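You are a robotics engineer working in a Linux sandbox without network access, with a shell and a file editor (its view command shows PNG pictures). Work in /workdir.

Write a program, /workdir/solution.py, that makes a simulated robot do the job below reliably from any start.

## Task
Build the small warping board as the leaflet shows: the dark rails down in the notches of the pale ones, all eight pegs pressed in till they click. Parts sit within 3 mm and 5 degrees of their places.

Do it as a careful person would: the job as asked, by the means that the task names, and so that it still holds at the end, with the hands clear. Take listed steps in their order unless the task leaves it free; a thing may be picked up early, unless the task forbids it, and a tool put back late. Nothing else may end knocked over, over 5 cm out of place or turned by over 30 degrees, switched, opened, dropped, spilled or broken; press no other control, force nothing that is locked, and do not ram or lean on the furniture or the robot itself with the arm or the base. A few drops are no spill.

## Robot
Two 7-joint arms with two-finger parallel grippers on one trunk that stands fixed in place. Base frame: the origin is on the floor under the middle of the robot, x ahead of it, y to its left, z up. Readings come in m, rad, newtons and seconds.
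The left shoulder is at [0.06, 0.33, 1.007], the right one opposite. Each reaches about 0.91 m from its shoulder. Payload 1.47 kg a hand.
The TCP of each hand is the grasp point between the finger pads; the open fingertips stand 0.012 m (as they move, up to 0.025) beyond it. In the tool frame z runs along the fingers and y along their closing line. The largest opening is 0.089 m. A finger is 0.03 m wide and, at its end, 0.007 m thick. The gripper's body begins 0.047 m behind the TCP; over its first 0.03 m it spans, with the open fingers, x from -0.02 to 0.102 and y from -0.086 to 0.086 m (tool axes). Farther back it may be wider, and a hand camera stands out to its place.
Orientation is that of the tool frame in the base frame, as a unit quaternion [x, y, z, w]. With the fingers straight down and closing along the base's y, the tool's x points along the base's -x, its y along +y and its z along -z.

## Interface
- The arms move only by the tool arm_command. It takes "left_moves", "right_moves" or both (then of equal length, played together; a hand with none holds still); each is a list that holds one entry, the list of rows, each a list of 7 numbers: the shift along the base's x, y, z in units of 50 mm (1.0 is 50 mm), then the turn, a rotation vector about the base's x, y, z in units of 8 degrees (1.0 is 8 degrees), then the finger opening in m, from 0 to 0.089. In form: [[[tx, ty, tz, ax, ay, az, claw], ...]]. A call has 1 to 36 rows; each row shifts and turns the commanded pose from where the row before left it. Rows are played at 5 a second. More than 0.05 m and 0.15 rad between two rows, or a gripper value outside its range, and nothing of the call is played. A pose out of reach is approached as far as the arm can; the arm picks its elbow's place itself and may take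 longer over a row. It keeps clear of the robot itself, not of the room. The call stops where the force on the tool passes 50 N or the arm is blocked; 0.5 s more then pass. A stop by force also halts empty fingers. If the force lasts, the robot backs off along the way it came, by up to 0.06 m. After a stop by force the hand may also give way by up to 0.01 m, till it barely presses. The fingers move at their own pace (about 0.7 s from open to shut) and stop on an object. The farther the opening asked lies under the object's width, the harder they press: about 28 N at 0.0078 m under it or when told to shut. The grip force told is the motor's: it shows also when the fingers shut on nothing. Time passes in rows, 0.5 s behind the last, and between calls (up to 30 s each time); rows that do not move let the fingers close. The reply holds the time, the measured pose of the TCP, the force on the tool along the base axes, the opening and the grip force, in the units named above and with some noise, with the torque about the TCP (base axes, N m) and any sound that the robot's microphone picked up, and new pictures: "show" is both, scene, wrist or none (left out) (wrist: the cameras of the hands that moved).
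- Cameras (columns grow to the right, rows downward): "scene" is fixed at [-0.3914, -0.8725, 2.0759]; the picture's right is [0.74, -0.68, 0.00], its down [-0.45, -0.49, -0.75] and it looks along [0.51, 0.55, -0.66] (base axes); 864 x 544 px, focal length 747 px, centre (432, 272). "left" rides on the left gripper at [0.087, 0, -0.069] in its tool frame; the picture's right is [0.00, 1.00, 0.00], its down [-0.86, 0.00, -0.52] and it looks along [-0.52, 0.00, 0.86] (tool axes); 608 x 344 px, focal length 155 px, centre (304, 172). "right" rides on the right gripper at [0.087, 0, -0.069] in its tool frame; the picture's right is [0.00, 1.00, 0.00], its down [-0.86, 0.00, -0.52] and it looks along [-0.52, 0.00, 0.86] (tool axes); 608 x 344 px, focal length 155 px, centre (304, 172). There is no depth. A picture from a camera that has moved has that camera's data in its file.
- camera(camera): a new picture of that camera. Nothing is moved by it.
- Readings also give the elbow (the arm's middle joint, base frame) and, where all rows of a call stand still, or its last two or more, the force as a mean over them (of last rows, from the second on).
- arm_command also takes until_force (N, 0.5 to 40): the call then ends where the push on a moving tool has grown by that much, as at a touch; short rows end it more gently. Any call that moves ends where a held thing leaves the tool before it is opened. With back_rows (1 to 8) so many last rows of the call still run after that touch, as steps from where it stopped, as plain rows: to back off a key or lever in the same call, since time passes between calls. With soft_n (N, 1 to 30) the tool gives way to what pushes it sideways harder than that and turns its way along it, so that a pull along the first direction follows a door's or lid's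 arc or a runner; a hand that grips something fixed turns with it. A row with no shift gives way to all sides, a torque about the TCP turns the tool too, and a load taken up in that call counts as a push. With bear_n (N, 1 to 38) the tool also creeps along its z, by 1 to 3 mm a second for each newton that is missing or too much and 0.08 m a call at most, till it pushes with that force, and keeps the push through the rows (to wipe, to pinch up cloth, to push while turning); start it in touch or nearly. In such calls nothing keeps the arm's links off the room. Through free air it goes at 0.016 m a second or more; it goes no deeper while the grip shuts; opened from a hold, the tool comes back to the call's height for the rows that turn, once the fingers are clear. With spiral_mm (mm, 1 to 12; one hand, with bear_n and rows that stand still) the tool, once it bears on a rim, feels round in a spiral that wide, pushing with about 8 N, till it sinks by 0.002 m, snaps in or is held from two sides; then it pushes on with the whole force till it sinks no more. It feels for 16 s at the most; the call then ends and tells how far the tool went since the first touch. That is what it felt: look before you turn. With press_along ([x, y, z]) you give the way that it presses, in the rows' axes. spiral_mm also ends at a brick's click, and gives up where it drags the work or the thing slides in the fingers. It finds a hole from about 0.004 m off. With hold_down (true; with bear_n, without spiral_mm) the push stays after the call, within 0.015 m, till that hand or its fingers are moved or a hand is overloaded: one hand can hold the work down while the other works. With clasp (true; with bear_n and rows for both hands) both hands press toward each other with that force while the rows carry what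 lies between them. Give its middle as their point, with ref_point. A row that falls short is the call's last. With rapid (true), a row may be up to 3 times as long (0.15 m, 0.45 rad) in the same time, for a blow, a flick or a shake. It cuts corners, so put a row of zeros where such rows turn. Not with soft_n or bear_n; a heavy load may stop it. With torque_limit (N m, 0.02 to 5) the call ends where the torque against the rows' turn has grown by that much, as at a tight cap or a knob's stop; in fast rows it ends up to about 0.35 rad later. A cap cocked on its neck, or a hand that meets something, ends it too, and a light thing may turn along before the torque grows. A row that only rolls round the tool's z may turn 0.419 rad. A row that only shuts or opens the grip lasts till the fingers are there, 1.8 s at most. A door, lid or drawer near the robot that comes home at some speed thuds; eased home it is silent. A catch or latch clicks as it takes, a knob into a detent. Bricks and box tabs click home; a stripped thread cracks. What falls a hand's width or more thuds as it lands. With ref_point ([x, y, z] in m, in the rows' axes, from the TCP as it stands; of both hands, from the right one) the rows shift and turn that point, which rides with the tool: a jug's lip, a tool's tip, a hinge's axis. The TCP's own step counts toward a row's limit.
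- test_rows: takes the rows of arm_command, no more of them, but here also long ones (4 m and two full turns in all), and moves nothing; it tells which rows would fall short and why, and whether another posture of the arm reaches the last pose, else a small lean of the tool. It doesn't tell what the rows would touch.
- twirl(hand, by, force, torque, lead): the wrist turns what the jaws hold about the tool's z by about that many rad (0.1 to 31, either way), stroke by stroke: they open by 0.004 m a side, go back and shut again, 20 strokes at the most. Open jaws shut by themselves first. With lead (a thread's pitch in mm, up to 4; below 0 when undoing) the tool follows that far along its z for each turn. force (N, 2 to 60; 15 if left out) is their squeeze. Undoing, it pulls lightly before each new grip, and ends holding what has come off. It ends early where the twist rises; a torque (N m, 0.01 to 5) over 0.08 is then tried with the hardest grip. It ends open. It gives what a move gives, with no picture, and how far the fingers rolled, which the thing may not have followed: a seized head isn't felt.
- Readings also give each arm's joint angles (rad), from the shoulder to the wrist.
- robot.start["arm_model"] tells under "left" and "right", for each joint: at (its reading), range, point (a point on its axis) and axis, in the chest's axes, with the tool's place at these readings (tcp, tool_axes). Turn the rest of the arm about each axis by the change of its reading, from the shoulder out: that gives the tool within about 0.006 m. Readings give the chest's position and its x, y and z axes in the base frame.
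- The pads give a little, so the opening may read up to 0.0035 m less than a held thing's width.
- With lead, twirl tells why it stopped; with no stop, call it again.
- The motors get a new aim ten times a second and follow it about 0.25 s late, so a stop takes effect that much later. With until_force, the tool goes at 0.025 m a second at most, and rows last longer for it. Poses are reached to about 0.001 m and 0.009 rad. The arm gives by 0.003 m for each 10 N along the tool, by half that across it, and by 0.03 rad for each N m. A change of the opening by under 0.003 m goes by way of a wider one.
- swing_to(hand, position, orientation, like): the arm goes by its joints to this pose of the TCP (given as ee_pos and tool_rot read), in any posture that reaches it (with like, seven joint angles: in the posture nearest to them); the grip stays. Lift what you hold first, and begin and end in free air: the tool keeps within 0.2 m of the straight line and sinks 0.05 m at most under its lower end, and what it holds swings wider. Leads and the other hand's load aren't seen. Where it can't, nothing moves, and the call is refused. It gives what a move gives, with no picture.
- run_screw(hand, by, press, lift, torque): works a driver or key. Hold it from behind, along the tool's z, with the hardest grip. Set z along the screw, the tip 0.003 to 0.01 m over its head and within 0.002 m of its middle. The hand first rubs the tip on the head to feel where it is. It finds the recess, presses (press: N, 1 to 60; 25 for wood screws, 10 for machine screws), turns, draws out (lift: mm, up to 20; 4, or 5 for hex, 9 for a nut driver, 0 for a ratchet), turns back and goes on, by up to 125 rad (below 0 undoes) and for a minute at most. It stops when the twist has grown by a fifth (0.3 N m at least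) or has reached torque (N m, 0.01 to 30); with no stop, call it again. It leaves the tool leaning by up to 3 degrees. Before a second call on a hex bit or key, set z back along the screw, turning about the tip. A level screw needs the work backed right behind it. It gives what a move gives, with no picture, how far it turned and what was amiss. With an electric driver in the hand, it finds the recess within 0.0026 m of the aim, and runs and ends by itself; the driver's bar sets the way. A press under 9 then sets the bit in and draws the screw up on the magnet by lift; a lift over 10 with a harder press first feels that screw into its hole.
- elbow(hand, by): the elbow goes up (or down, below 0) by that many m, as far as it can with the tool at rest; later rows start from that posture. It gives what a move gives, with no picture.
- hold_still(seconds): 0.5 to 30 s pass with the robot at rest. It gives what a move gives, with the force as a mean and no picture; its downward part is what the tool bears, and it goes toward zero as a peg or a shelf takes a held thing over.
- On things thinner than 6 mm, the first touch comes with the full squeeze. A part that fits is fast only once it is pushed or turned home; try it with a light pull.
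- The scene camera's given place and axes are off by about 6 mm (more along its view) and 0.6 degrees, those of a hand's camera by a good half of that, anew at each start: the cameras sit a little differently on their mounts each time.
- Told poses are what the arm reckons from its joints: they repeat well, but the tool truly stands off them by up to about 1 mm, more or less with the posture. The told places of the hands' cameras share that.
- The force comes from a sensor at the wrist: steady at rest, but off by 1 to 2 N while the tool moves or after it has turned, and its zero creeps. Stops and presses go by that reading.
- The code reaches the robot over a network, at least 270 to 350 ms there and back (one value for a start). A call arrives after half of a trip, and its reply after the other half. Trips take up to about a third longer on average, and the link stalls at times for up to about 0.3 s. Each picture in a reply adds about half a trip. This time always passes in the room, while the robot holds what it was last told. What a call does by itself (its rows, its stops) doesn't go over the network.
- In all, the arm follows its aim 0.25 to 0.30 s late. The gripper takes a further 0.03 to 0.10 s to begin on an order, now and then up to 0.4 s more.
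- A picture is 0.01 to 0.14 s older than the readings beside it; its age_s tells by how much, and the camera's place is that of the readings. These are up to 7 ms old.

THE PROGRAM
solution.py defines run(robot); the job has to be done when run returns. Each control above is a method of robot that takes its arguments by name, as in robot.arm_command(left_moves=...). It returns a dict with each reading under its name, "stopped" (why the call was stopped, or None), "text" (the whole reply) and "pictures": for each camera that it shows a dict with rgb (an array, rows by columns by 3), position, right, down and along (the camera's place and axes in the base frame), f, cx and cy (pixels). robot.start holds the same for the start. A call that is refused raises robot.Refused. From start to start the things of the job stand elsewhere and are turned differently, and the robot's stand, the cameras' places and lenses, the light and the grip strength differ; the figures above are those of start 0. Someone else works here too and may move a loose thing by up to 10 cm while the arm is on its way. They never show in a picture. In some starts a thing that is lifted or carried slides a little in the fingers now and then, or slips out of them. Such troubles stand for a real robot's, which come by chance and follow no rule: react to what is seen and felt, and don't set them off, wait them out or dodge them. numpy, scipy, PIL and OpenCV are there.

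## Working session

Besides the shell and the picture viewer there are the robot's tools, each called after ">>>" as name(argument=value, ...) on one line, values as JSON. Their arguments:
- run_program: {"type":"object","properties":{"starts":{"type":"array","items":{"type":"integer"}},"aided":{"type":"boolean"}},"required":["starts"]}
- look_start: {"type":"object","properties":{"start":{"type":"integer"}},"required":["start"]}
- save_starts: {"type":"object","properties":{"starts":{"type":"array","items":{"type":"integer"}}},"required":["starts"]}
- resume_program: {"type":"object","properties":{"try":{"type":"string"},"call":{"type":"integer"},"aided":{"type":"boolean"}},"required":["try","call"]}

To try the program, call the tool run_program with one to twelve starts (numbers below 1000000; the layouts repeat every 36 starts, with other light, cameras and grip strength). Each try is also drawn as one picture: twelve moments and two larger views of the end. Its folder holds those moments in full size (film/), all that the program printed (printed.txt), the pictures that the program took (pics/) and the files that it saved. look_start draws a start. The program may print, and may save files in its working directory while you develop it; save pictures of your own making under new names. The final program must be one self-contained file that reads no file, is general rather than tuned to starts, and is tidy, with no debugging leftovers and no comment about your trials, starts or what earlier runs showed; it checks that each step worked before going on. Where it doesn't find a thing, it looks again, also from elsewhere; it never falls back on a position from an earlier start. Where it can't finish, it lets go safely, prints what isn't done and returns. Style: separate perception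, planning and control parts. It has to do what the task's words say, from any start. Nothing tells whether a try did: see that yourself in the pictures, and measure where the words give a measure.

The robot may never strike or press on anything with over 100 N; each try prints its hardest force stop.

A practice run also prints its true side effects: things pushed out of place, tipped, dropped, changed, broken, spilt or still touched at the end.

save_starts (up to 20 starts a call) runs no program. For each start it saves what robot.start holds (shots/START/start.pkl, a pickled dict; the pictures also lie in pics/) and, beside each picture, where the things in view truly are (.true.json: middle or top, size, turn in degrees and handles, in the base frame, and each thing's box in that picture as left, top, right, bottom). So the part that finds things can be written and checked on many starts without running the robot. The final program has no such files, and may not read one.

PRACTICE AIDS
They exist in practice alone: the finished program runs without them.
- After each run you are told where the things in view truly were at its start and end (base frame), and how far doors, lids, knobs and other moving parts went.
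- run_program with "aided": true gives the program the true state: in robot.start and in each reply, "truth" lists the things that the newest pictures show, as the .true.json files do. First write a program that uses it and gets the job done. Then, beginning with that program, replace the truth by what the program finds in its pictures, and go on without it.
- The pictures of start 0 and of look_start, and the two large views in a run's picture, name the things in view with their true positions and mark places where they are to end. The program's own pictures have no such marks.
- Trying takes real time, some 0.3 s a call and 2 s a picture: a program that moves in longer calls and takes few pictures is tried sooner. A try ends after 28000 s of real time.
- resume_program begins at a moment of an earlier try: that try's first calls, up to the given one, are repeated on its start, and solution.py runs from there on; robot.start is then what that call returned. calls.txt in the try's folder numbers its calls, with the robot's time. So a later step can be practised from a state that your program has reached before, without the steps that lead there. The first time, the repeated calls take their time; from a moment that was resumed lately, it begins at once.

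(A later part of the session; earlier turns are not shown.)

>>> run_program(starts=[1,3,6,7], aided=true)

```text
start 1: the program ran to its end; ended at 602 s after 246 calls; force stops 0; side effects: none; picture: runs/011_start1/film.png
truly, at the start (base frame, m): long pale rail middle [0.585, -0.136, 0.75], turned 104.0 degrees; long pale rail middle [0.734, -0.068, 0.75], turned -85.0 degrees; short dark rail middle [0.694, -0.374, 0.75], turned 15.0 degrees; short dark rail middle [0.721, -0.461, 0.75], turned 177.0 degrees; board peg middle [0.584, 0.273, 0.793], turned -161.0 degrees; board peg middle [0.6, 0.226, 0.793], turned -161.0 degrees; board peg middle [0.617, 0.179, 0.793], turned -161.0 degrees; board peg middle [0.633, 0.132, 0.793], turned -161.0 degrees; board peg middle [0.64, 0.293, 0.793], turned -161.0 degrees; board peg middle [0.657, 0.246, 0.793], turned -161.0 degrees; board peg middle [0.673, 0.199, 0.793], turned -161.0 degrees; board peg middle [0.69, 0.152, 0.793], turned -161.0 degrees; door lever middle [0.339, 0.622, 1.021], turned to -0.0 degrees (shut 0.0, open 40.0); door middle [0.05, 0.622, 0.999], turned to 0.0 degrees (shut 0.0, open 100.0)
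truly, at the end (base frame, m): long pale rail middle [0.592, -0.077, 0.75], turned 95.0 degrees; long pale rail middle [0.734, -0.068, 0.75], turned -85.0 degrees; short dark rail middle [0.694, -0.374, 0.75], turned 15.0 degrees; short dark rail middle [0.721, -0.461, 0.75], turned 177.0 degrees; board peg middle [0.584, 0.273, 0.793], turned -161.0 degrees; board peg middle [0.6, 0.226, 0.793], turned -161.0 degrees; board peg middle [0.617, 0.179, 0.793], turned -161.0 degrees; board peg middle [0.633, 0.132, 0.793], turned -161.0 degrees; board peg middle [0.64, 0.293, 0.793], turned -161.0 degrees; board peg middle [0.657, 0.246, 0.793], turned -161.0 degrees; board peg middle [0.673, 0.199, 0.793], turned -161.0 degrees; board peg middle [0.69, 0.152, 0.793], turned -161.0 degrees; peg stand middle [0.637, 0.213, 0.752], turned -71.0 degrees; door lever middle [0.339, 0.622, 1.021], turned to -0.0 degrees (shut 0.0, open 40.0)
truly, parts that move: door lever turns from 0 (shut) to 40 (open) degrees: -0 at the start, -0 to -0 on the way, -0 at the end; door turns from 0 (shut) to 100 (open) degrees: 0 at the start, 0 to 0 on the way, 0 at the end
Taking stock: not all of the parts are to be seen.
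Taking stock: not all of the parts are to be seen.
Taking stock: not all of the parts are to be seen.
Taking stock: a pale rail is not where it was.
Taking stock: a pale rail is not where it was.
  s = (x.conj() * x).real
solution.py:88: RuntimeWarning: overflow encountered in matmul
  return Pose(self(other.p), self.R @ other.R)
solution.py:82: RuntimeWarning: invalid value encountered in matmul
  return np.asarray(points, float) @ self.R.T + self.p
solution.py:88: RuntimeWarning: invalid value encountered in matmul
  return Pose(self(other.p), self.R @ other.R)
solution.py:85: RuntimeWarning: invalid value encountered in matmul
  return (np.asarray(points, float) - self.p) @ self.R
solution.py:105: RuntimeWarning: invalid value encountered in matmul
  return Pose(about + turn @ (self.p - about), turn @ self.R)
  r = _umath_linalg.det(a, signature=signature)
Not done: the four rails are not joined, and no peg is in.
CRASH numpy.linalg.LinAlgError: SVD did not converge

start 3: the program ran to its end; ended at 137 s after 58 calls; force stops 0; side effects: none; picture: runs/011_start3/film.png
truly, at the start (base frame, m): long pale rail middle [0.619, -0.002, 0.75], turned 89.0 degrees; long pale rail middle [0.749, -0.027, 0.75], turned -75.0 degrees; short dark rail middle [0.556, -0.239, 0.75], turned -91.0 degrees; short dark rail middle [0.79, -0.31, 0.75], turned 82.0 degrees; board peg middle [0.653, 0.357, 0.793], turned 159.0 degrees; board peg middle [0.636, 0.31, 0.793], turned 159.0 degrees; board peg middle [0.618, 0.263, 0.793], turned 159.0 degrees; board peg middle [0.601, 0.216, 0.793], turned 159.0 degrees; board peg middle [0.709, 0.336, 0.793], turned 159.0 degrees; board peg middle [0.692, 0.289, 0.793], turned 159.0 degrees; board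 peg middle [0.674, 0.242, 0.793], turned 159.0 degrees; board peg middle [0.657, 0.195, 0.793], turned 159.0 degrees; peg stand middle [0.655, 0.276, 0.752], turned -111.0 degrees; leaflet middle [0.936, 0.187, 0.873], turned -90.0 degrees
truly, at the end (base frame, m): long pale rail middle [0.619, -0.002, 0.75], turned 89.0 degrees; long pale rail middle [0.749, -0.027, 0.75], turned -75.0 degrees; short dark rail middle [0.556, -0.239, 0.75], turned -91.0 degrees; short dark rail middle [0.79, -0.31, 0.75], turned 82.0 degrees; board peg middle [0.653, 0.357, 0.793], turned 159.0 degrees; board peg middle [0.636, 0.31, 0.793], turned 159.0 degrees; board peg middle [0.618, 0.263, 0.793], turned 159.0 degrees; board peg middle [0.601, 0.216, 0.793], turned 159.0 degrees; board peg middle [0.709, 0.336, 0.793], turned 159.0 degrees; board peg middle [0.692, 0.289, 0.793], turned 159.0 degrees; board peg middle [0.674, 0.242, 0.793], turned 159.0 degrees; board peg middle [0.657, 0.195, 0.793], turned 159.0 degrees; peg stand middle [0.655, 0.276, 0.752], turned -111.0 degrees; door lever middle [0.339, 0.722, 1.021], turned to -0.0 degrees (shut 0.0, open 40.0)
truly, parts that move: door lever turns from 0 (shut) to 40 (open) degrees: -0 at the start, -0 to -0 on the way, -0 at the end
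Taking stock: not all of the parts are to be seen.
Taking stock: not all of the parts are to be seen.
Taking stock: not all of the parts are to be seen.
Taking stock: not all of the parts are to be seen.
Taking stock: not all of the parts are to be seen.
Taking stock: not all of the parts are to be seen.
Taking stock: not all of the parts are to be seen.
Taking stock: not all of the parts are to be seen.
Taking stock: not all of the parts are to be seen.
Not done: the four rails are not joined, and no peg is in.
CRASH RuntimeError: too many setbacks

start 6: the program ran to its end; ended at 793 s after 337 calls; force stops 0; side effects: none; picture: runs/011_start6/film.png
truly, at the start (base frame, m): long pale rail middle [0.625, -0.082, 0.75], turned 74.0 degrees; long pale rail middle [0.752, -0.136, 0.75], turned 97.0 degrees; short dark rail middle [0.679, -0.355, 0.75], turned -12.0 degrees; short dark rail middle [0.674, -0.477, 0.75], turned -7.0 degrees; board peg middle [0.632, 0.246, 0.793], turned -146.0 degrees; board peg middle [0.66, 0.205, 0.793], turned -146.0 degrees; board peg middle [0.688, 0.163, 0.793], turned -146.0 degrees; board peg middle [0.717, 0.122, 0.793], turned -146.0 degrees; board peg middle [0.682, 0.28, 0.793], turned -146.0 degrees; board peg middle [0.71, 0.238, 0.793], turned -146.0 degrees; board peg middle [0.738, 0.197, 0.793], turned -146.0 degrees; board peg middle [0.766, 0.156, 0.793], turned -146.0 degrees; peg stand middle [0.699, 0.201, 0.752], turned -56.0 degrees
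truly, at the end (base frame, m): long pale rail middle [0.581, -0.097, 0.75], turned 90.0 degrees; long pale rail middle [0.722, -0.184, 0.75], turned 90.0 degrees; short dark rail middle [0.647, -0.375, 0.75], turned 0.0 degrees; short dark rail middle [0.547, 0.186, 0.75], turned 90.0 degrees; board peg middle [0.632, 0.246, 0.793], turned -146.0 degrees; board peg middle [0.66, 0.205, 0.793], turned -146.0 degrees; board peg middle [0.688, 0.163, 0.793], turned -146.0 degrees; board peg middle [0.648, -0.097, 0.748], turned 82.0 degrees; board peg middle [0.681, 0.28, 0.793], turned -146.0 degrees; board peg middle [0.71, 0.238, 0.793], turned -146.0 degrees; board peg middle [0.738, 0.197, 0.793], turned -146.0 degrees; board peg middle [0.766, 0.156, 0.793], turned -146.0 degrees; door lever middle [0.339, 0.622, 1.021], turned to -0.0 degrees (shut 0.0, open 40.0); peg stand middle [0.699, 0.201, 0.752], turned -56.0 degrees
truly, parts that move: door lever turns from 0 (shut) to 40 (open) degrees: -0 at the start, -0 to -0 on the way, -0 at the end; door turns from 0 (shut) to 100 (open) degrees: 0 at the start, 0 to 0 on the way, 0 at the end
Taking stock: not all of the parts are to be seen.
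Taking stock: a part slipped out of the left hand.
Taking stock: a part slipped out of the right hand.
Taking stock: a pale rail is not where it was.
solution.py:262: RuntimeWarning: overflow encountered in square
  root = np.sqrt(np.maximum(b ** 2 - a * (start[:2] @ start[:2] - radius ** 2), 0))
solution.py:262: RuntimeWarning: overflow encountered in multiply
  root = np.sqrt(np.maximum(b ** 2 - a * (start[:2] @ start[:2] - radius ** 2), 0))
solution.py:262: RuntimeWarning: invalid value encountered in subtract
  root = np.sqrt(np.maximum(b ** 2 - a * (start[:2] @ start[:2] - radius ** 2), 0))
  sqnorm = x.dot(x)
  s = (x.conj() * x).real
solution.py:261: RuntimeWarning: overflow encountered in square
  a, b = (rays[:, :2] ** 2).sum(1), rays[:, :2] @ start[:2]
solution.py:261: RuntimeWarning: overflow encountered in matmul
  a, b = (rays[:, :2] ** 2).sum(1), rays[:, :2] @ start[:2]
solution.py:262: RuntimeWarning: overflow encountered in matmul
  root = np.sqrt(np.maximum(b ** 2 - a * (start[:2] @ start[:2] - radius ** 2), 0))
solution.py:88: RuntimeWarning: overflow encountered in matmul
  return Pose(self(other.p), self.R @ other.R)
solution.py:82: RuntimeWarning: invalid value encountered in matmul
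  return np.asarray(points, float) @ self.R.T + self.p
solution.py:88: RuntimeWarning: invalid value encountered in matmul
  return Pose(self(other.p), self.R @ other.R)
solution.py:85: RuntimeWarning: invalid value encountered in matmul
  return (np.asarray(points, float) - self.p) @ self.R
Not done: the four rails are not joined, and no peg is in.
CRASH ValueError: cannot convert float NaN to integer

start 7: the program ran to its end; ended at 499 s after 182 calls; force stops 0; side effects: none; picture: runs/011_start7/film.png
truly, at the start (base frame, m): long pale rail middle [0.591, 0.103, 0.75], turned 68.0 degrees; long pale rail middle [0.766, 0.231, 0.75], turned 96.0 degrees; short dark rail middle [0.646, -0.124, 0.75], turned 9.0 degrees; short dark rail middle [0.726, -0.279, 0.75], turned 4.0 degrees; board peg middle [0.637, 0.481, 0.793], turned 146.0 degrees; board peg middle [0.61, 0.44, 0.793], turned 146.0 degrees; board peg middle [0.582, 0.398, 0.793], turned 146.0 degrees; board peg middle [0.555, 0.356, 0.793], turned 146.0 degrees; board peg middle [0.687, 0.448, 0.793], turned 146.0 degrees; board peg middle [0.66, 0.406, 0.793], turned 146.0 degrees; board peg middle [0.632, 0.365, 0.793], turned 146.0 degrees; board peg middle [0.605, 0.323, 0.793], turned 146.0 degrees; peg stand middle [0.621, 0.402, 0.752], turned -124.0 degrees
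truly, at the end (base frame, m): long pale rail middle [0.586, 0.095, 0.75], turned 91.0 degrees; long pale rail middle [0.73, 0.098, 0.75], turned 91.0 degrees; short dark rail middle [0.66, -0.017, 0.75], turned 1.0 degrees; short dark rail middle [0.657, 0.211, 0.75], turned 1.0 degrees; board peg middle [0.636, 0.482, 0.793], turned 145.0 degrees; board peg middle [0.607, 0.441, 0.793], turned 143.0 degrees; board peg middle [0.578, 0.401, 0.793], turned 150.0 degrees; board peg middle [0.588, -0.019, 0.79], turned 111.0 degrees; board peg middle [0.684, 0.448, 0.793], turned 144.0 degrees; board peg middle [0.655, 0.407, 0.793], turned 140.0 degrees; board peg middle [0.73, 0.211, 0.79], turned 134.0 degrees; board peg middle [0.732, -0.017, 0.789], turned 108.0 degrees; peg stand middle [0.617, 0.404, 0.752], turned -125.0 degrees
Taking stock: a dark rail is not where it was.
solution.py:262: RuntimeWarning: overflow encountered in square
  root = np.sqrt(np.maximum(b ** 2 - a * (start[:2] @ start[:2] - radius ** 2), 0))
solution.py:262: RuntimeWarning: overflow encountered in multiply
  root = np.sqrt(np.maximum(b ** 2 - a * (start[:2] @ start[:2] - radius ** 2), 0))
solution.py:262: RuntimeWarning: invalid value encountered in subtract
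  root = np.sqrt(np.maximum(b ** 2 - a * (start[:2] @ start[:2] - radius ** 2), 0))
  s = (x.conj() * x).real
solution.py:85: RuntimeWarning: overflow encountered in matmul
  return (np.asarray(points, float) - self.p) @ self.R
solution.py:261: RuntimeWarning: overflow encountered in square
  a, b = (rays[:, :2] ** 2).sum(1), rays[:, :2] @ start[:2]
solution.py:88: RuntimeWarning: overflow encountered in matmul
  return Pose(self(other.p), self.R @ other.R)
solution.py:82: RuntimeWarning: overflow encountered in matmul
  return np.asarray(points, float) @ self.R.T + self.p
solution.py:82: RuntimeWarning: invalid value encountered in matmul
  return np.asarray(points, float) @ self.R.T + self.p
solution.py:88: RuntimeWarning: invalid value encountered in matmul
  return Pose(self(other.p), self.R @ other.R)
solution.py:85: RuntimeWarning: invalid value encountered in matmul
  return (np.asarray(points, float) - self.p) @ self.R
solution.py:82: RuntimeWarning: invalid value encountered in add
  return np.asarray(points, float) @ self.R.T + self.p
solution.py:105: RuntimeWarning: invalid value encountered in matmul
  return Pose(about + turn @ (self.p - about), turn @ self.R)
Not done: 8 of the eight pegs have not clicked in.
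CRASH ValueError: cannot convert float NaN to integer
```

```bash
cd /workdir/dev; ls; wc -l src/*; cat build.sh; cat src/00_head.py src/10_geometry.py
```

```text
a.png
build.sh
common.py
ed.py
elb.py
m1.png
mont.py
multi.py
replay.py
sol.py
src
t_cal.py
t_cal2.py
t_fing.py
t_fuzz.py
t_plan.py
x1.py
x2.py
x3.py
x4.py
xlib.py
   14 src/00_head.py
  166 src/10_geometry.py
  356 src/20_vision.py
  249 src/30_bench.py
  516 src/40_plan.py
  140 src/50_control.py
  348 src/60_job.py
   82 src/90_debug.py
 1871 total
#!/bin/bash
# concatenates the sources; "dbg" appends the recorder
cd /workdir/dev
cat src/[0-8]*.py > sol.py
if [ "$1" == "dbg" ]; then cat sol.py src/90_debug.py > ../solution.py; elif [ "$1" == "final" ]; then cp sol.py ../solution.py; fi
"""Builds the small warping board: two pale rails, two dark rails, eight pegs.

The file has five parts: geometry, perception, planning, control, and the job
that ties them together. Lengths are in metres and angles in radians.
"""
import contextlib
import itertools
from collections import namedtuple

import cv2
import numpy as np
from scipy.optimize import linear_sum_assignment
from scipy.spatial.transform import Rotation

# =============================================================================
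# Geometry: poses and the shapes of the kit
# =============================================================================

UP = np.array([0.0, 0.0, 1.0])
DEG = np.pi / 180
SIDE = {"left": 1, "right": -1}
WIDEST_OPENING = 0.089

NAMES = {"pale": "pale rail", "dark": "dark rail", "peg": "peg", "stand": "peg stand"}
RAIL_WIDTH, RAIL_HEIGHT, NOTCH_WIDTH, HOLE_RADIUS = 0.036, 0.020, 0.0368, 0.0057
RAIL_LENGTH = {"pale": 0.300, "dark": 0.216}
NOTCH_AT = {"pale": 0.114, "dark": 0.072}
INNER_HOLE_AT = 0.038
PEG_LENGTH, PEG_RADIUS, TENON_LENGTH, TENON_RADIUS = 0.093, 0.0085, 0.018, 0.0053
STAND_SIZE = np.array([0.200, 0.100, 0.025])
STAND_SOCKETS = [(x, y) for x in (-0.075, -0.025, 0.025, 0.075) for y in (-0.03, 0.03)]

# A peg's frame lies at its tip, with z toward its head: (radius, from z, to z).
PEG_CYLINDERS = [(TENON_RADIUS, 0.0025, TENON_LENGTH), (PEG_RADIUS, TENON_LENGTH, PEG_LENGTH)]


def unit(v):
    return v / np.maximum(np.linalg.norm(v, axis=-1, keepdims=True), 1e-12)


def heading(angle):
    return np.array([np.cos(angle), np.sin(angle), 0.0])


def bearing(v):
    return float(np.arctan2(v[1], v[0]))


def wrap(angle, period=2 * np.pi):
    return (angle + period / 2) % period - period / 2


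def rotation(vector):
    return Rotation.from_rotvec(vector).as_matrix()


def rotation_vector(matrix):
    return Rotation.from_matrix(matrix).as_rotvec()


def ramp(x, zero_at, one_at):
    return np.clip((x - zero_at) / (one_at - zero_at), 0, 1)


class Pose:
    """A place p and axes R (as columns). Poses are never changed in place."""

    def __init__(self, p=(0, 0, 0), R=None):
        self.p = np.array(p, float)
        self.R = np.eye(3) if R is None else np.array(R, float)

    @staticmethod
    def level(p, yaw):
        c, s = np.cos(yaw), np.sin(yaw)
        return Pose(p, [[c, -s, 0], [s, c, 0], [0, 0, 1]])

    @property
    def yaw(self):
        return bearing(self.R[:, 0])

    def __call__(self, points):
        return np.asarray(points, float) @ self.R.T + self.p

    def local(self, points):
        return (np.asarray(points, float) - self.p) @ self.R

    def __matmul__(self, other):
        return Pose(self(other.p), self.R @ other.R)

    def inverse(self):
        return Pose(-self.R.T @ self.p, self.R.T)

    def shifted(self, shift):
        return Pose(self.p + shift, self.R)

    def raised(self, by):
        return self.shifted(by * UP)

    def at_height(self, z):
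        return self.raised(z - self.p[2])

    def turned(self, vector, about=None):
        about = self.p if about is None else about
        turn = rotation(vector)
        return Pose(about + turn @ (self.p - about), turn @ self.R)

    def toward(self, other, share):
        turn = rotation_vector(other.R @ self.R.T)
        return self.turned(share * turn).shifted(share * (other.p - self.p))


def tool_pose(p, yaw, lean=0.0):
    """A hand that points down, with its camera toward yaw and its fingers leaning that way."""
    x = np.cos(lean) * heading(yaw) + np.sin(lean) * UP
    z = np.sin(lean) * heading(yaw) - np.cos(lean) * UP
    return Pose(p, np.stack([x, heading(yaw - np.pi / 2), z], 1))


def rail_outline(kind):
    """Corners (x, z) of a rail's side; pale notches open upward, dark ones downward."""
    end, top = RAIL_LENGTH[kind] / 2, RAIL_HEIGHT / 2
    inner, outer = NOTCH_AT[kind] - NOTCH_WIDTH / 2, NOTCH_AT[kind] + NOTCH_WIDTH / 2
    half = [(end, -top), (end, top), (outer, top), (outer, 0), (inner, 0), (inner, top)]
    corners = np.array(half + [(-x, z) for x, z in reversed(half)])
    return corners * (1, 1 if kind == "pale" else -1)


def rail_boxes(kind):
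    """The rail as boxes, each given by two opposite corners."""
    (end, back), (_, face), (outer, _), _, (inner, _) = rail_outline(kind)[:5]
    spans = [(-end, end, back), (-end, -outer, face), (-inner, inner, face), (outer, end, face)]
    return np.array([[(a, -RAIL_WIDTH / 2, 0), (b, RAIL_WIDTH / 2, z)] for a, b, z in spans])


def rail_holes(kind):
    """Middles of the holes' upper rims."""
    top = RAIL_HEIGHT / 2
    holes = [(NOTCH_AT[kind], top)] if kind == "dark" else [(NOTCH_AT[kind], 0), (INNER_HOLE_AT, top)]
    return np.array([(sign * x, 0, z) for x, z in holes for sign in (-1, 1)])


BOXES = {"pale": rail_boxes("pale"), "dark": rail_boxes("dark"),
         "stand": np.array([[-STAND_SIZE / 2, STAND_SIZE / 2]])}
BOUNDS = {kind: np.array([boxes.min((0, 1)), boxes.max((0, 1))]) for kind, boxes in BOXES.items()}
BOUNDS["peg"] = np.array([(-PEG_RADIUS, -PEG_RADIUS, 0), (PEG_RADIUS, PEG_RADIUS, PEG_LENGTH)])

# Every body seen as a lying bar: a frame at its middle, with x along it (toward a peg's tip) and z up.
BAR = {kind: Pose() for kind in BOXES}
BAR["peg"] = Pose(PEG_LENGTH / 2 * UP, [[0, 0, 1], [0, 1, 0], [-1, 0, 0]])
BAR_SIZE = {kind: np.abs(np.ptp(BOUNDS[kind], axis=0) @ BAR[kind].R) for kind in BAR}


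class Body:
    """A rail ("pale", "dark"), the "stand", or a "peg", which may stand in one of those."""

    def __init__(self, kind, pose, holder=None):
        self.kind, self.pose, self.holder = kind, pose, holder

    def corners(self):
        return self.pose(list(itertools.product(*BOUNDS[self.kind].T)))

    @property
    def bar(self):
        return self.pose @ BAR[self.kind]


def lying_pose(kind, point, yaw, support_z):
    """The pose of a body that lies level on a support, with its middle over the point."""
    return Pose.level((*point[:2], support_z + BAR_SIZE[kind][2] / 2), yaw) @ BAR[kind].inverse()


class Hole(namedtuple("Hole", "holder x y")):
    """A place for a peg in a rail or in the stand."""

    @property
    def seat(self):
        """Where the tip of a peg is when it is home."""
        return self.holder.pose((self.x, self.y, BOUNDS[self.holder.kind][1, 2] - TENON_LENGTH))
```

```bash
cd /workdir/dev; cat src/20_vision.py
```

```text
# =============================================================================
# Perception: colours, fitting the shapes to pictures, and finding things
# =============================================================================

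WOOD_HUES = {"dark": (0.25, 0.475), "peg": (0.475, 0.625), "pale": (0.60, 0.90)}
GAMMA = 2.2
WRIST_FROM_ROW = 0.80  # share of a hand picture's height below which the wrist hides the room


Calibration = namedtuple("Calibration", "mount zoom shift", defaults=(Pose(), 1.0, np.zeros(2)))


class View:
    """A hand camera's picture, balanced so that the table is white."""

    def __init__(self, hand, picture, tool, calibration, table_z):
        axes = np.stack([picture["right"], picture["down"], picture["along"]], 1)
        self.hand = hand
        self.told_camera = Pose(picture["position"], Rotation.from_matrix(axes).as_matrix())
        self.told_tool = self.tool = tool
        self.told_focal, self.told_centre = picture["f"], np.array([picture["cx"], picture["cy"]]) - 0.5
        self.camera = self.told_camera @ calibration.mount
        self.focal, self.centre = self.told_focal * calibration.zoom, self.told_centre + calibration.shift
        self.image = np.asarray(picture["rgb"], np.float32)
        self.image = self.image / self._table_colour(table_z)
        self.looks_like = self._classify()

    def calibration(self):
        """How the camera differs from its told data, as far as fits have found out."""
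        told_mount = self.told_tool.inverse() @ self.told_camera
        return Calibration((self.tool @ told_mount).inverse() @ self.camera,
                           self.focal / self.told_focal, self.centre - self.told_centre)

    def _table_colour(self, table_z):
        x, y = np.meshgrid(*(np.linspace(-0.2, 0.2, 40) + c for c in self.tool.p[:2]))
        pixels, seen = self.project(np.stack([x, y, np.full_like(x, table_z)], -1))
        colours = self.sample(self.image, pixels)[seen] if seen.sum() > 100 else self.image.reshape(-1, 3)
        return np.median(colours[colours[:, 2] >= np.percentile(colours[:, 2], 65)], 0)

    def _classify(self):
        red, green, blue = np.moveaxis(cv2.GaussianBlur(self.image, (0, 0), 0.6), 2, 0)
        chroma = red - blue
        saturation = chroma / (red + 0.05)
        hue = (green - blue) / np.maximum(chroma, 0.02)
        wood = ramp(saturation, 0.12, 0.32) * ramp(chroma, 0.09, 0.17)
        maps = {kind: wood * ramp(hue, low - 0.025, low + 0.025) * ramp(hue, high + 0.025, high - 0.025)
                for kind, (low, high) in WOOD_HUES.items()}
        maps["stand"] = ramp(saturation, 0.08, 0.0) * ramp(green, 0.78, 0.62) * ramp(green, 0.12, 0.2)
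        maps["table"] = ramp(np.abs(saturation), 0.2, 0.1) * ramp(green, 0.65, 0.8)
        maps["black"] = ramp(red, 0.30, 0.22) * ramp(chroma, 0.09, 0.05)
        maps["wood"] = ramp(saturation, 0.06, 0.34) * ramp(chroma, 0.04, 0.14)
        return {name: values.astype(np.float32) for name, values in maps.items()}

    def project(self, points):
        """Pixels of the points, and whether they lie in the usable part of the picture."""
        local = self.camera.local(points)
        pixels = self.centre + self.focal * local[..., :2] / np.maximum(local[..., 2:], 0.01)
        rows, columns = self.image.shape[:2]
        inside = (pixels > 2).all(-1) & (pixels < (columns - 3, rows * WRIST_FROM_ROW)).all(-1)
        return pixels, inside & (local[..., 2] > 0.02)

    def rays(self, pixels):
        flat = (pixels - self.centre) / self.focal
        return unit(np.concatenate([flat, np.ones_like(flat[..., :1])], -1) @ self.camera.R.T)

    @staticmethod
    def sample(image, pixels):
        """Values at a two-dimensional array of pixels."""
        return cv2.remap(image, pixels.astype(np.float32), None, cv2.INTER_LINEAR,
                         borderMode=cv2.BORDER_REPLICATE)


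def ray_depths(body, origin, rays):
    """How far each ray goes before it meets the body (inf if it misses)."""
    start, rays = body.pose.local(origin), rays @ body.pose.R + 1e-12
    if body.kind != "peg":
        cuts = (BOXES[body.kind][:, :, None, :] - start) / rays
        enter, leave = cuts.min(1).max(-1), cuts.max(1).min(-1)
    else:
        radius, low, high = np.array(PEG_CYLINDERS).T[:, :, None]
        a, b = (rays[:, :2] ** 2).sum(1), rays[:, :2] @ start[:2]
        root = np.sqrt(np.maximum(b ** 2 - a * (start[:2] @ start[:2] - radius ** 2), 0))
        caps = np.sort([(low - start[2]) / rays[:, 2], (high - start[2]) / rays[:, 2]], 0)
        enter, leave = np.maximum((-b - root) / a, caps[0]), np.minimum((-b + root) / a, caps[1])
    return np.where((enter < leave) & (enter > 0), enter, np.inf).min(0)


def trace(view, pixels, scene):
    """For each pixel the depth and the index of the nearest body of the scene (-1: none)."""
    rays = view.rays(pixels.reshape(-1, 2))
    depths = np.array([ray_depths(body, view.camera.p, rays) for body in scene])
    nearest = np.where(np.isfinite(depths.min(0)), depths.argmin(0), -1)
    return depths.min(0).reshape(pixels.shape[:-1]), nearest.reshape(pixels.shape[:-1])


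def line_samples(a, b, spacing=0.004):
    """Rows of (point, tangent) along an edge, leaving out its ends."""
    a, b = np.array(a, float), np.array(b, float)
    length = np.linalg.norm(b - a)
    shares = np.linspace(0.003 / length, 1 - 0.003 / length, max(2, int(length / spacing)))
    return np.hstack([a + np.outer(shares, b - a), np.tile(unit(b - a), (len(shares), 1))])


def circle_samples(centre, radius, count=20):
    outward = np.array([heading(a) for a in np.arange(count) * 2 * np.pi / count])
    return np.hstack([np.array(centre) + radius * outward, np.cross(UP, outward)])


def prism_samples(outline, width):
    edges = [line_samples((x, -width / 2, z), (x, width / 2, z), 0.003) for x, z in outline]
    for (x0, z0), (x1, z1) in zip(outline, np.roll(outline, 1, 0)):
        edges += [line_samples((x0, y, z0), (x1, y, z1)) for y in (-width / 2, width / 2)]
    return np.vstack(edges)


EDGES = {kind: prism_samples(rail_outline(kind), RAIL_WIDTH) for kind in RAIL_LENGTH}
EDGES["stand"] = prism_samples(np.array([(-1, -1), (1, -1), (1, 1), (-1, 1)]) * STAND_SIZE[::2] / 2,
                               STAND_SIZE[1])
RIMS = {kind: np.vstack([circle_samples(hole, HOLE_RADIUS) for hole in rail_holes(kind)])
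        for kind in RAIL_LENGTH}


def peg_edges(eye):
    """A peg's rims, and its outline as seen from a point in its own frame."""
    edges = []
    for radius, low, high in PEG_CYLINDERS:
        edges += [circle_samples(z * UP, radius, 28) for z in (low, high)]
        spread = np.arccos(min(radius / max(np.linalg.norm(eye[:2]), 1e-6), 1))
        for side in (radius * heading(bearing(eye) + sign * spread) for sign in (-1, 1)):
            edges.append(line_samples(side + low * UP, side + high * UP))
    return np.vstack(edges)


Edges = namedtuple("Edges", "points pixels normals is_rim crosswise on_wood")


def visible_edges(view, body, scene):
    """The points of a body's outline and hole rims that should stand out, with outward normals."""
    edges = peg_edges(body.pose.local(view.camera.p)) if body.kind == "peg" else EDGES[body.kind]
    samples = np.vstack([edges, RIMS.get(body.kind, np.empty((0, 6)))])
    is_rim = np.arange(len(samples)) >= len(edges)
    points = body.pose(samples[:, :3])
    pixels, usable = view.project(points)
    tangents = unit(view.project(body.pose(samples[:, :3] + 1e-4 * samples[:, 3:]))[0] - pixels)
    usable &= np.abs((view.rays(pixels) @ body.pose.R * samples[:, 3:]).sum(1)) < 0.96
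    normals = tangents[:, ::-1] * (1, -1)
    steps = np.array([-2.5, -0.15, 0, 0.15, 2.5])
    depths, owners = trace(view, pixels[:, None] + steps[:, None] * normals[:, None], scene)
    distances = np.linalg.norm(points - view.camera.p, axis=1)
    alike = np.array([other.kind == body.kind for other in scene] + [False])[owners]
    hidden = (depths < distances[:, None] - 0.001) & (owners != scene.index(body))
    usable &= ~hidden.any(1) & (depths[:, 2] > distances - 0.001)
    forward = alike[:, :2].all(1) & ~alike[:, 3:].any(1)
    backward = alike[:, 3:].all(1) & ~alike[:, :2].any(1)
    normals[backward & ~is_rim] *= -1
    usable &= np.where(is_rim, view.focal * HOLE_RADIUS / distances > 2.5, forward | backward)
    crosswise = np.abs(samples[:, 5 if body.kind == "peg" else 3]) < 0.7
    on_wood = np.array([other.kind not in (body.kind, "stand") for other in scene] + [False])[owners].any(1)
    return Edges(*(values[usable] for values in (points, pixels, normals, is_rim, crosswise, on_wood)))


def find_edges(view, kind, edges, span):
    """How many pixels along its normal each edge truly lies; whether it shows; whether fingers hide it."""
    steps = np.arange(-span - 3, span + 3.25, 0.5)
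    across = edges.pixels[:, None] + steps[:, None] * edges.normals[:, None]
    colour = view.sample(view.image, across)
    chroma = colour[..., 0] - colour[..., 2]
    likeness = np.select([edges.is_rim[:, None], edges.on_wood[:, None] | (kind == "stand")],
                         [chroma / np.maximum(chroma.max(1, keepdims=True), 0.15),
                          view.sample(view.looks_like[kind], across)],
                         view.sample(view.looks_like["wood"], across))
    drop = cv2.filter2D(likeness, -1, np.array([[1, 1, 1, 1, 0, -1, -1, -1, -1]]) / 4)
    best = 6 + (drop * (1 - 0.3 * (steps / span) ** 2))[:, 6:-6].argmax(1)
    rows, window = np.arange(len(best))[:, None], best[:, None] + np.arange(-5, 6)
    near = colour[rows, window] ** GAMMA
    contrast = near[:, :2].mean(1) - near[:, -2:].mean(1)
    slope = np.maximum(np.einsum("nsc,nc->ns", near[:, :-2] - near[:, 2:], contrast), 0)
    weight = np.maximum(slope - 0.4 * slope.max(1, keepdims=True), 0) + 1e-9
    offsets = (weight * steps[window[:, 1:-1]]).sum(1) / weight.sum(1)
    black = view.sample(view.looks_like["black"], across)[rows, window] > 0.5
    covered = np.where(edges.is_rim, black[:, 0], black.any(1))
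    return offsets, (drop[rows[:, 0], best] > 0.3) & ~covered, covered


Matches = namedtuple("Matches", "view body points targets normals found crosswise")


def match_edges(view, body, scene, span):
    """Pairs points on the body (in its own frame) with the pixels where their edges show."""
    edges = visible_edges(view, body, scene)
    if len(edges.points) < 8:
        return None
    offsets, found, covered = find_edges(view, body.kind, edges, span)
    columns = (body.pose.local(edges.points), edges.pixels + offsets[:, None] * edges.normals,
               edges.normals, found, edges.crosswise)
    return Matches(view, body, *(values[~covered] for values in columns))


def misfits(matches):
    """The points, their distances in pixels from their edges, and those distances' gradients."""
    view, points = matches.view, matches.body.pose(matches.points)
    pixels = view.project(points)[0]
    inward = -((pixels - view.centre) * matches.normals).sum(1, keepdims=True)
    gradients = np.hstack([view.focal * matches.normals, inward]) / view.camera.local(points)[:, 2:]
    return points, ((pixels - matches.targets) * matches.normals).sum(1), gradients @ view.camera.R.T


class Freedom:
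    """A rigid motion that a fit may choose, with the likely size of its three shifts and turns.

    It moves bodies about a frame, or cameras about their own frames. A camera's
    hand goes along with it unless the freedom is that of its mount.
    """

    def __init__(self, spread, bodies=(), frame=None, views=(), mount=False):
        self.spread = np.array(spread, float)
        self.bodies, self.frame, self.views, self.mount = list(bodies), frame, list(views), mount
        self.used = np.zeros(6)

    def _effect(self, frame, points, gradients):
        moments = np.cross(points - frame.p, gradients)
        return np.hstack([gradients @ frame.R, moments @ frame.R]) * self.spread

    def jacobian(self, matches, points, gradients):
        result = np.zeros((len(points), 6))
        if matches.body in self.bodies:
            result += self._effect(self.frame, points, gradients)
        if matches.view in self.views:
            result -= self._effect(matches.view.camera, points, gradients)
        return result

    def apply(self, step):
        self.used += step
        shift, turn = np.split(step * self.spread, 2)

        def moved(pose, frame):
            return pose.turned(frame.R @ turn, frame.p).shifted(frame.R @ shift)

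        for body in self.bodies:
            body.pose = moved(body.pose, self.frame)
        if self.bodies:
            self.frame = self.frame.shifted(self.frame.R @ shift)
        for view in self.views:
            if not self.mount:
                view.tool = moved(view.tool, view.camera)
            view.camera = moved(view.camera, view.camera)


class LensFreedom(Freedom):
    """The freedom of a camera's focal length and picture centre."""

    def __init__(self, views):
        super().__init__([0.004, 0.3, 0.3, 0, 0, 0], views=views)

    def jacobian(self, matches, points, gradients):
        result = np.zeros((len(points), 6))
        if matches.view in self.views:
            result[:, 0] = ((matches.targets - matches.view.centre) * matches.normals).sum(1)
            result[:, 1:3] = matches.normals
        return result * self.spread

    def apply(self, step):
        self.used += step
        for view in self.views:
            view.focal *= 1 + step[0] * self.spread[0]
            view.centre = view.centre + (step * self.spread)[1:3]


def sliding(bodies, shift=0.005, turn=0.05):
    """The freedom of things that lie on the table and move as one with the first."""
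    return Freedom([shift, shift, 0, 0, 0, turn], bodies, Pose(bodies[0].bar.p))


def tumbling(body):
    """The freedom of a thing that may lie in any way."""
    return Freedom([0.01, 0.01, 0.005, 0.05 * (body.kind != "peg"), 0.08, 0.15], [body], body.bar)


def arm_play(view, held=()):
    """The freedom of a hand to stand slightly off the pose that its arm tells."""
    return Freedom([0.0004] * 3 + [0.001] * 3, held, view.camera, [view])


class Agreement:
    """How well a body's edges lie on those in the pictures."""

    def __init__(self, matched):
        nothing = [np.zeros(0, bool)]
        good = np.concatenate([m.found & (np.abs(misfits(m)[1]) < 0.8) for m in matched] + nothing)
        crosswise = np.concatenate([m.crosswise for m in matched] + nothing)
        self.expected, self.count = len(good), int(good.sum())
        self.share = self.count / max(self.expected, 1)
        if crosswise.sum() >= 10:  # only ends and holes show a shift along the body's length
            self.share = min(self.share, 1.3 * good[crosswise].mean())


def fit(views, bodies, scene, freedoms, spans=(6, 3, 2)):
    """Uses the freedoms to lay the bodies' edges on those in the views; gives each one's agreement."""
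    for span in spans:
        matched = [m for view in views for body in bodies if (m := match_edges(view, body, scene, span))]
        for tolerance in (span / 2, span / 3, span / 5) if freedoms else ():
            normal = np.eye(6 * len(freedoms))
            pull = np.concatenate([freedom.used for freedom in freedoms])
            for matches in matched:
                points, errors, gradients = misfits(matches)
                jacobian = np.hstack([f.jacobian(matches, points, gradients) for f in freedoms])
                weighted = jacobian.T * 3 * matches.found / (1 + (errors / tolerance) ** 2)
                normal += weighted @ jacobian
                pull += weighted @ errors
            for freedom, step in zip(freedoms, -np.linalg.solve(normal, pull).reshape(-1, 6)):
                freedom.apply(step)
    return {body: Agreement([m for m in matched if m.body is body]) for body in bodies}


class TopMap:
    """A grid over the space before the robot, for laying pictures out as if seen from above."""

    CELL = 0.0025
    X, Y = np.meshgrid(np.arange(0.35, 1.15, CELL), np.arange(-0.8, 0.8, CELL), indexing="ij")

    @classmethod
    def layer(cls, views, name, z):
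        """How much each cell at height z looks like `name` in the views that show it."""
        points = np.stack([cls.X, cls.Y, np.full_like(cls.X, z)], -1)
        least, total, count = np.ones_like(cls.X), np.zeros_like(cls.X), np.zeros_like(cls.X)
        for view in views:
            pixels, seen = view.project(points)
            values = view.sample(view.looks_like[name], pixels)
            least = np.where(seen, np.minimum(least, values), least)
            total += seen * values
            count += seen
        return ((count > 0) * (least + total / np.maximum(count, 1)) / 2).astype(np.float32)

    @classmethod
    def bars(cls, layer, length, width, count, step=5 * DEG):
        """The best (score, x, y, yaw) of bars of that size which stand out in a layer."""
        reach = int((np.hypot(length, width) / 2 + 0.02) / cls.CELL)
        x, y = np.mgrid[-reach:reach + 1, -reach:reach + 1] * cls.CELL

        def inside(x, y, yaw, margin):
            c, s = np.cos(yaw), np.sin(yaw)
            return (np.abs(c * x + s * y) < length / 2 + margin) & (np.abs(c * y - s * x) < width / 2 + margin)

        yaws, scores = np.arange(0, np.pi, step), []
        for yaw in yaws:
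            bar, border = inside(x, y, yaw, 0), inside(x, y, yaw, 0.014) & ~inside(x, y, yaw, 0.002)
            scores.append(cv2.filter2D(layer, -1, bar / bar.sum() - 0.5 * border / border.sum(),
                                       borderType=cv2.BORDER_CONSTANT))
        score, best_yaw, found = np.max(scores, 0), yaws[np.argmax(scores, 0)], []
        for _ in range(count):
            cell = np.unravel_index(score.argmax(), score.shape)
            found.append((float(score[cell]), cls.X[cell], cls.Y[cell], best_yaw[cell]))
            score[inside(cls.X - cls.X[cell], cls.Y - cls.Y[cell], best_yaw[cell], 0.005)] = -1
        return found
```

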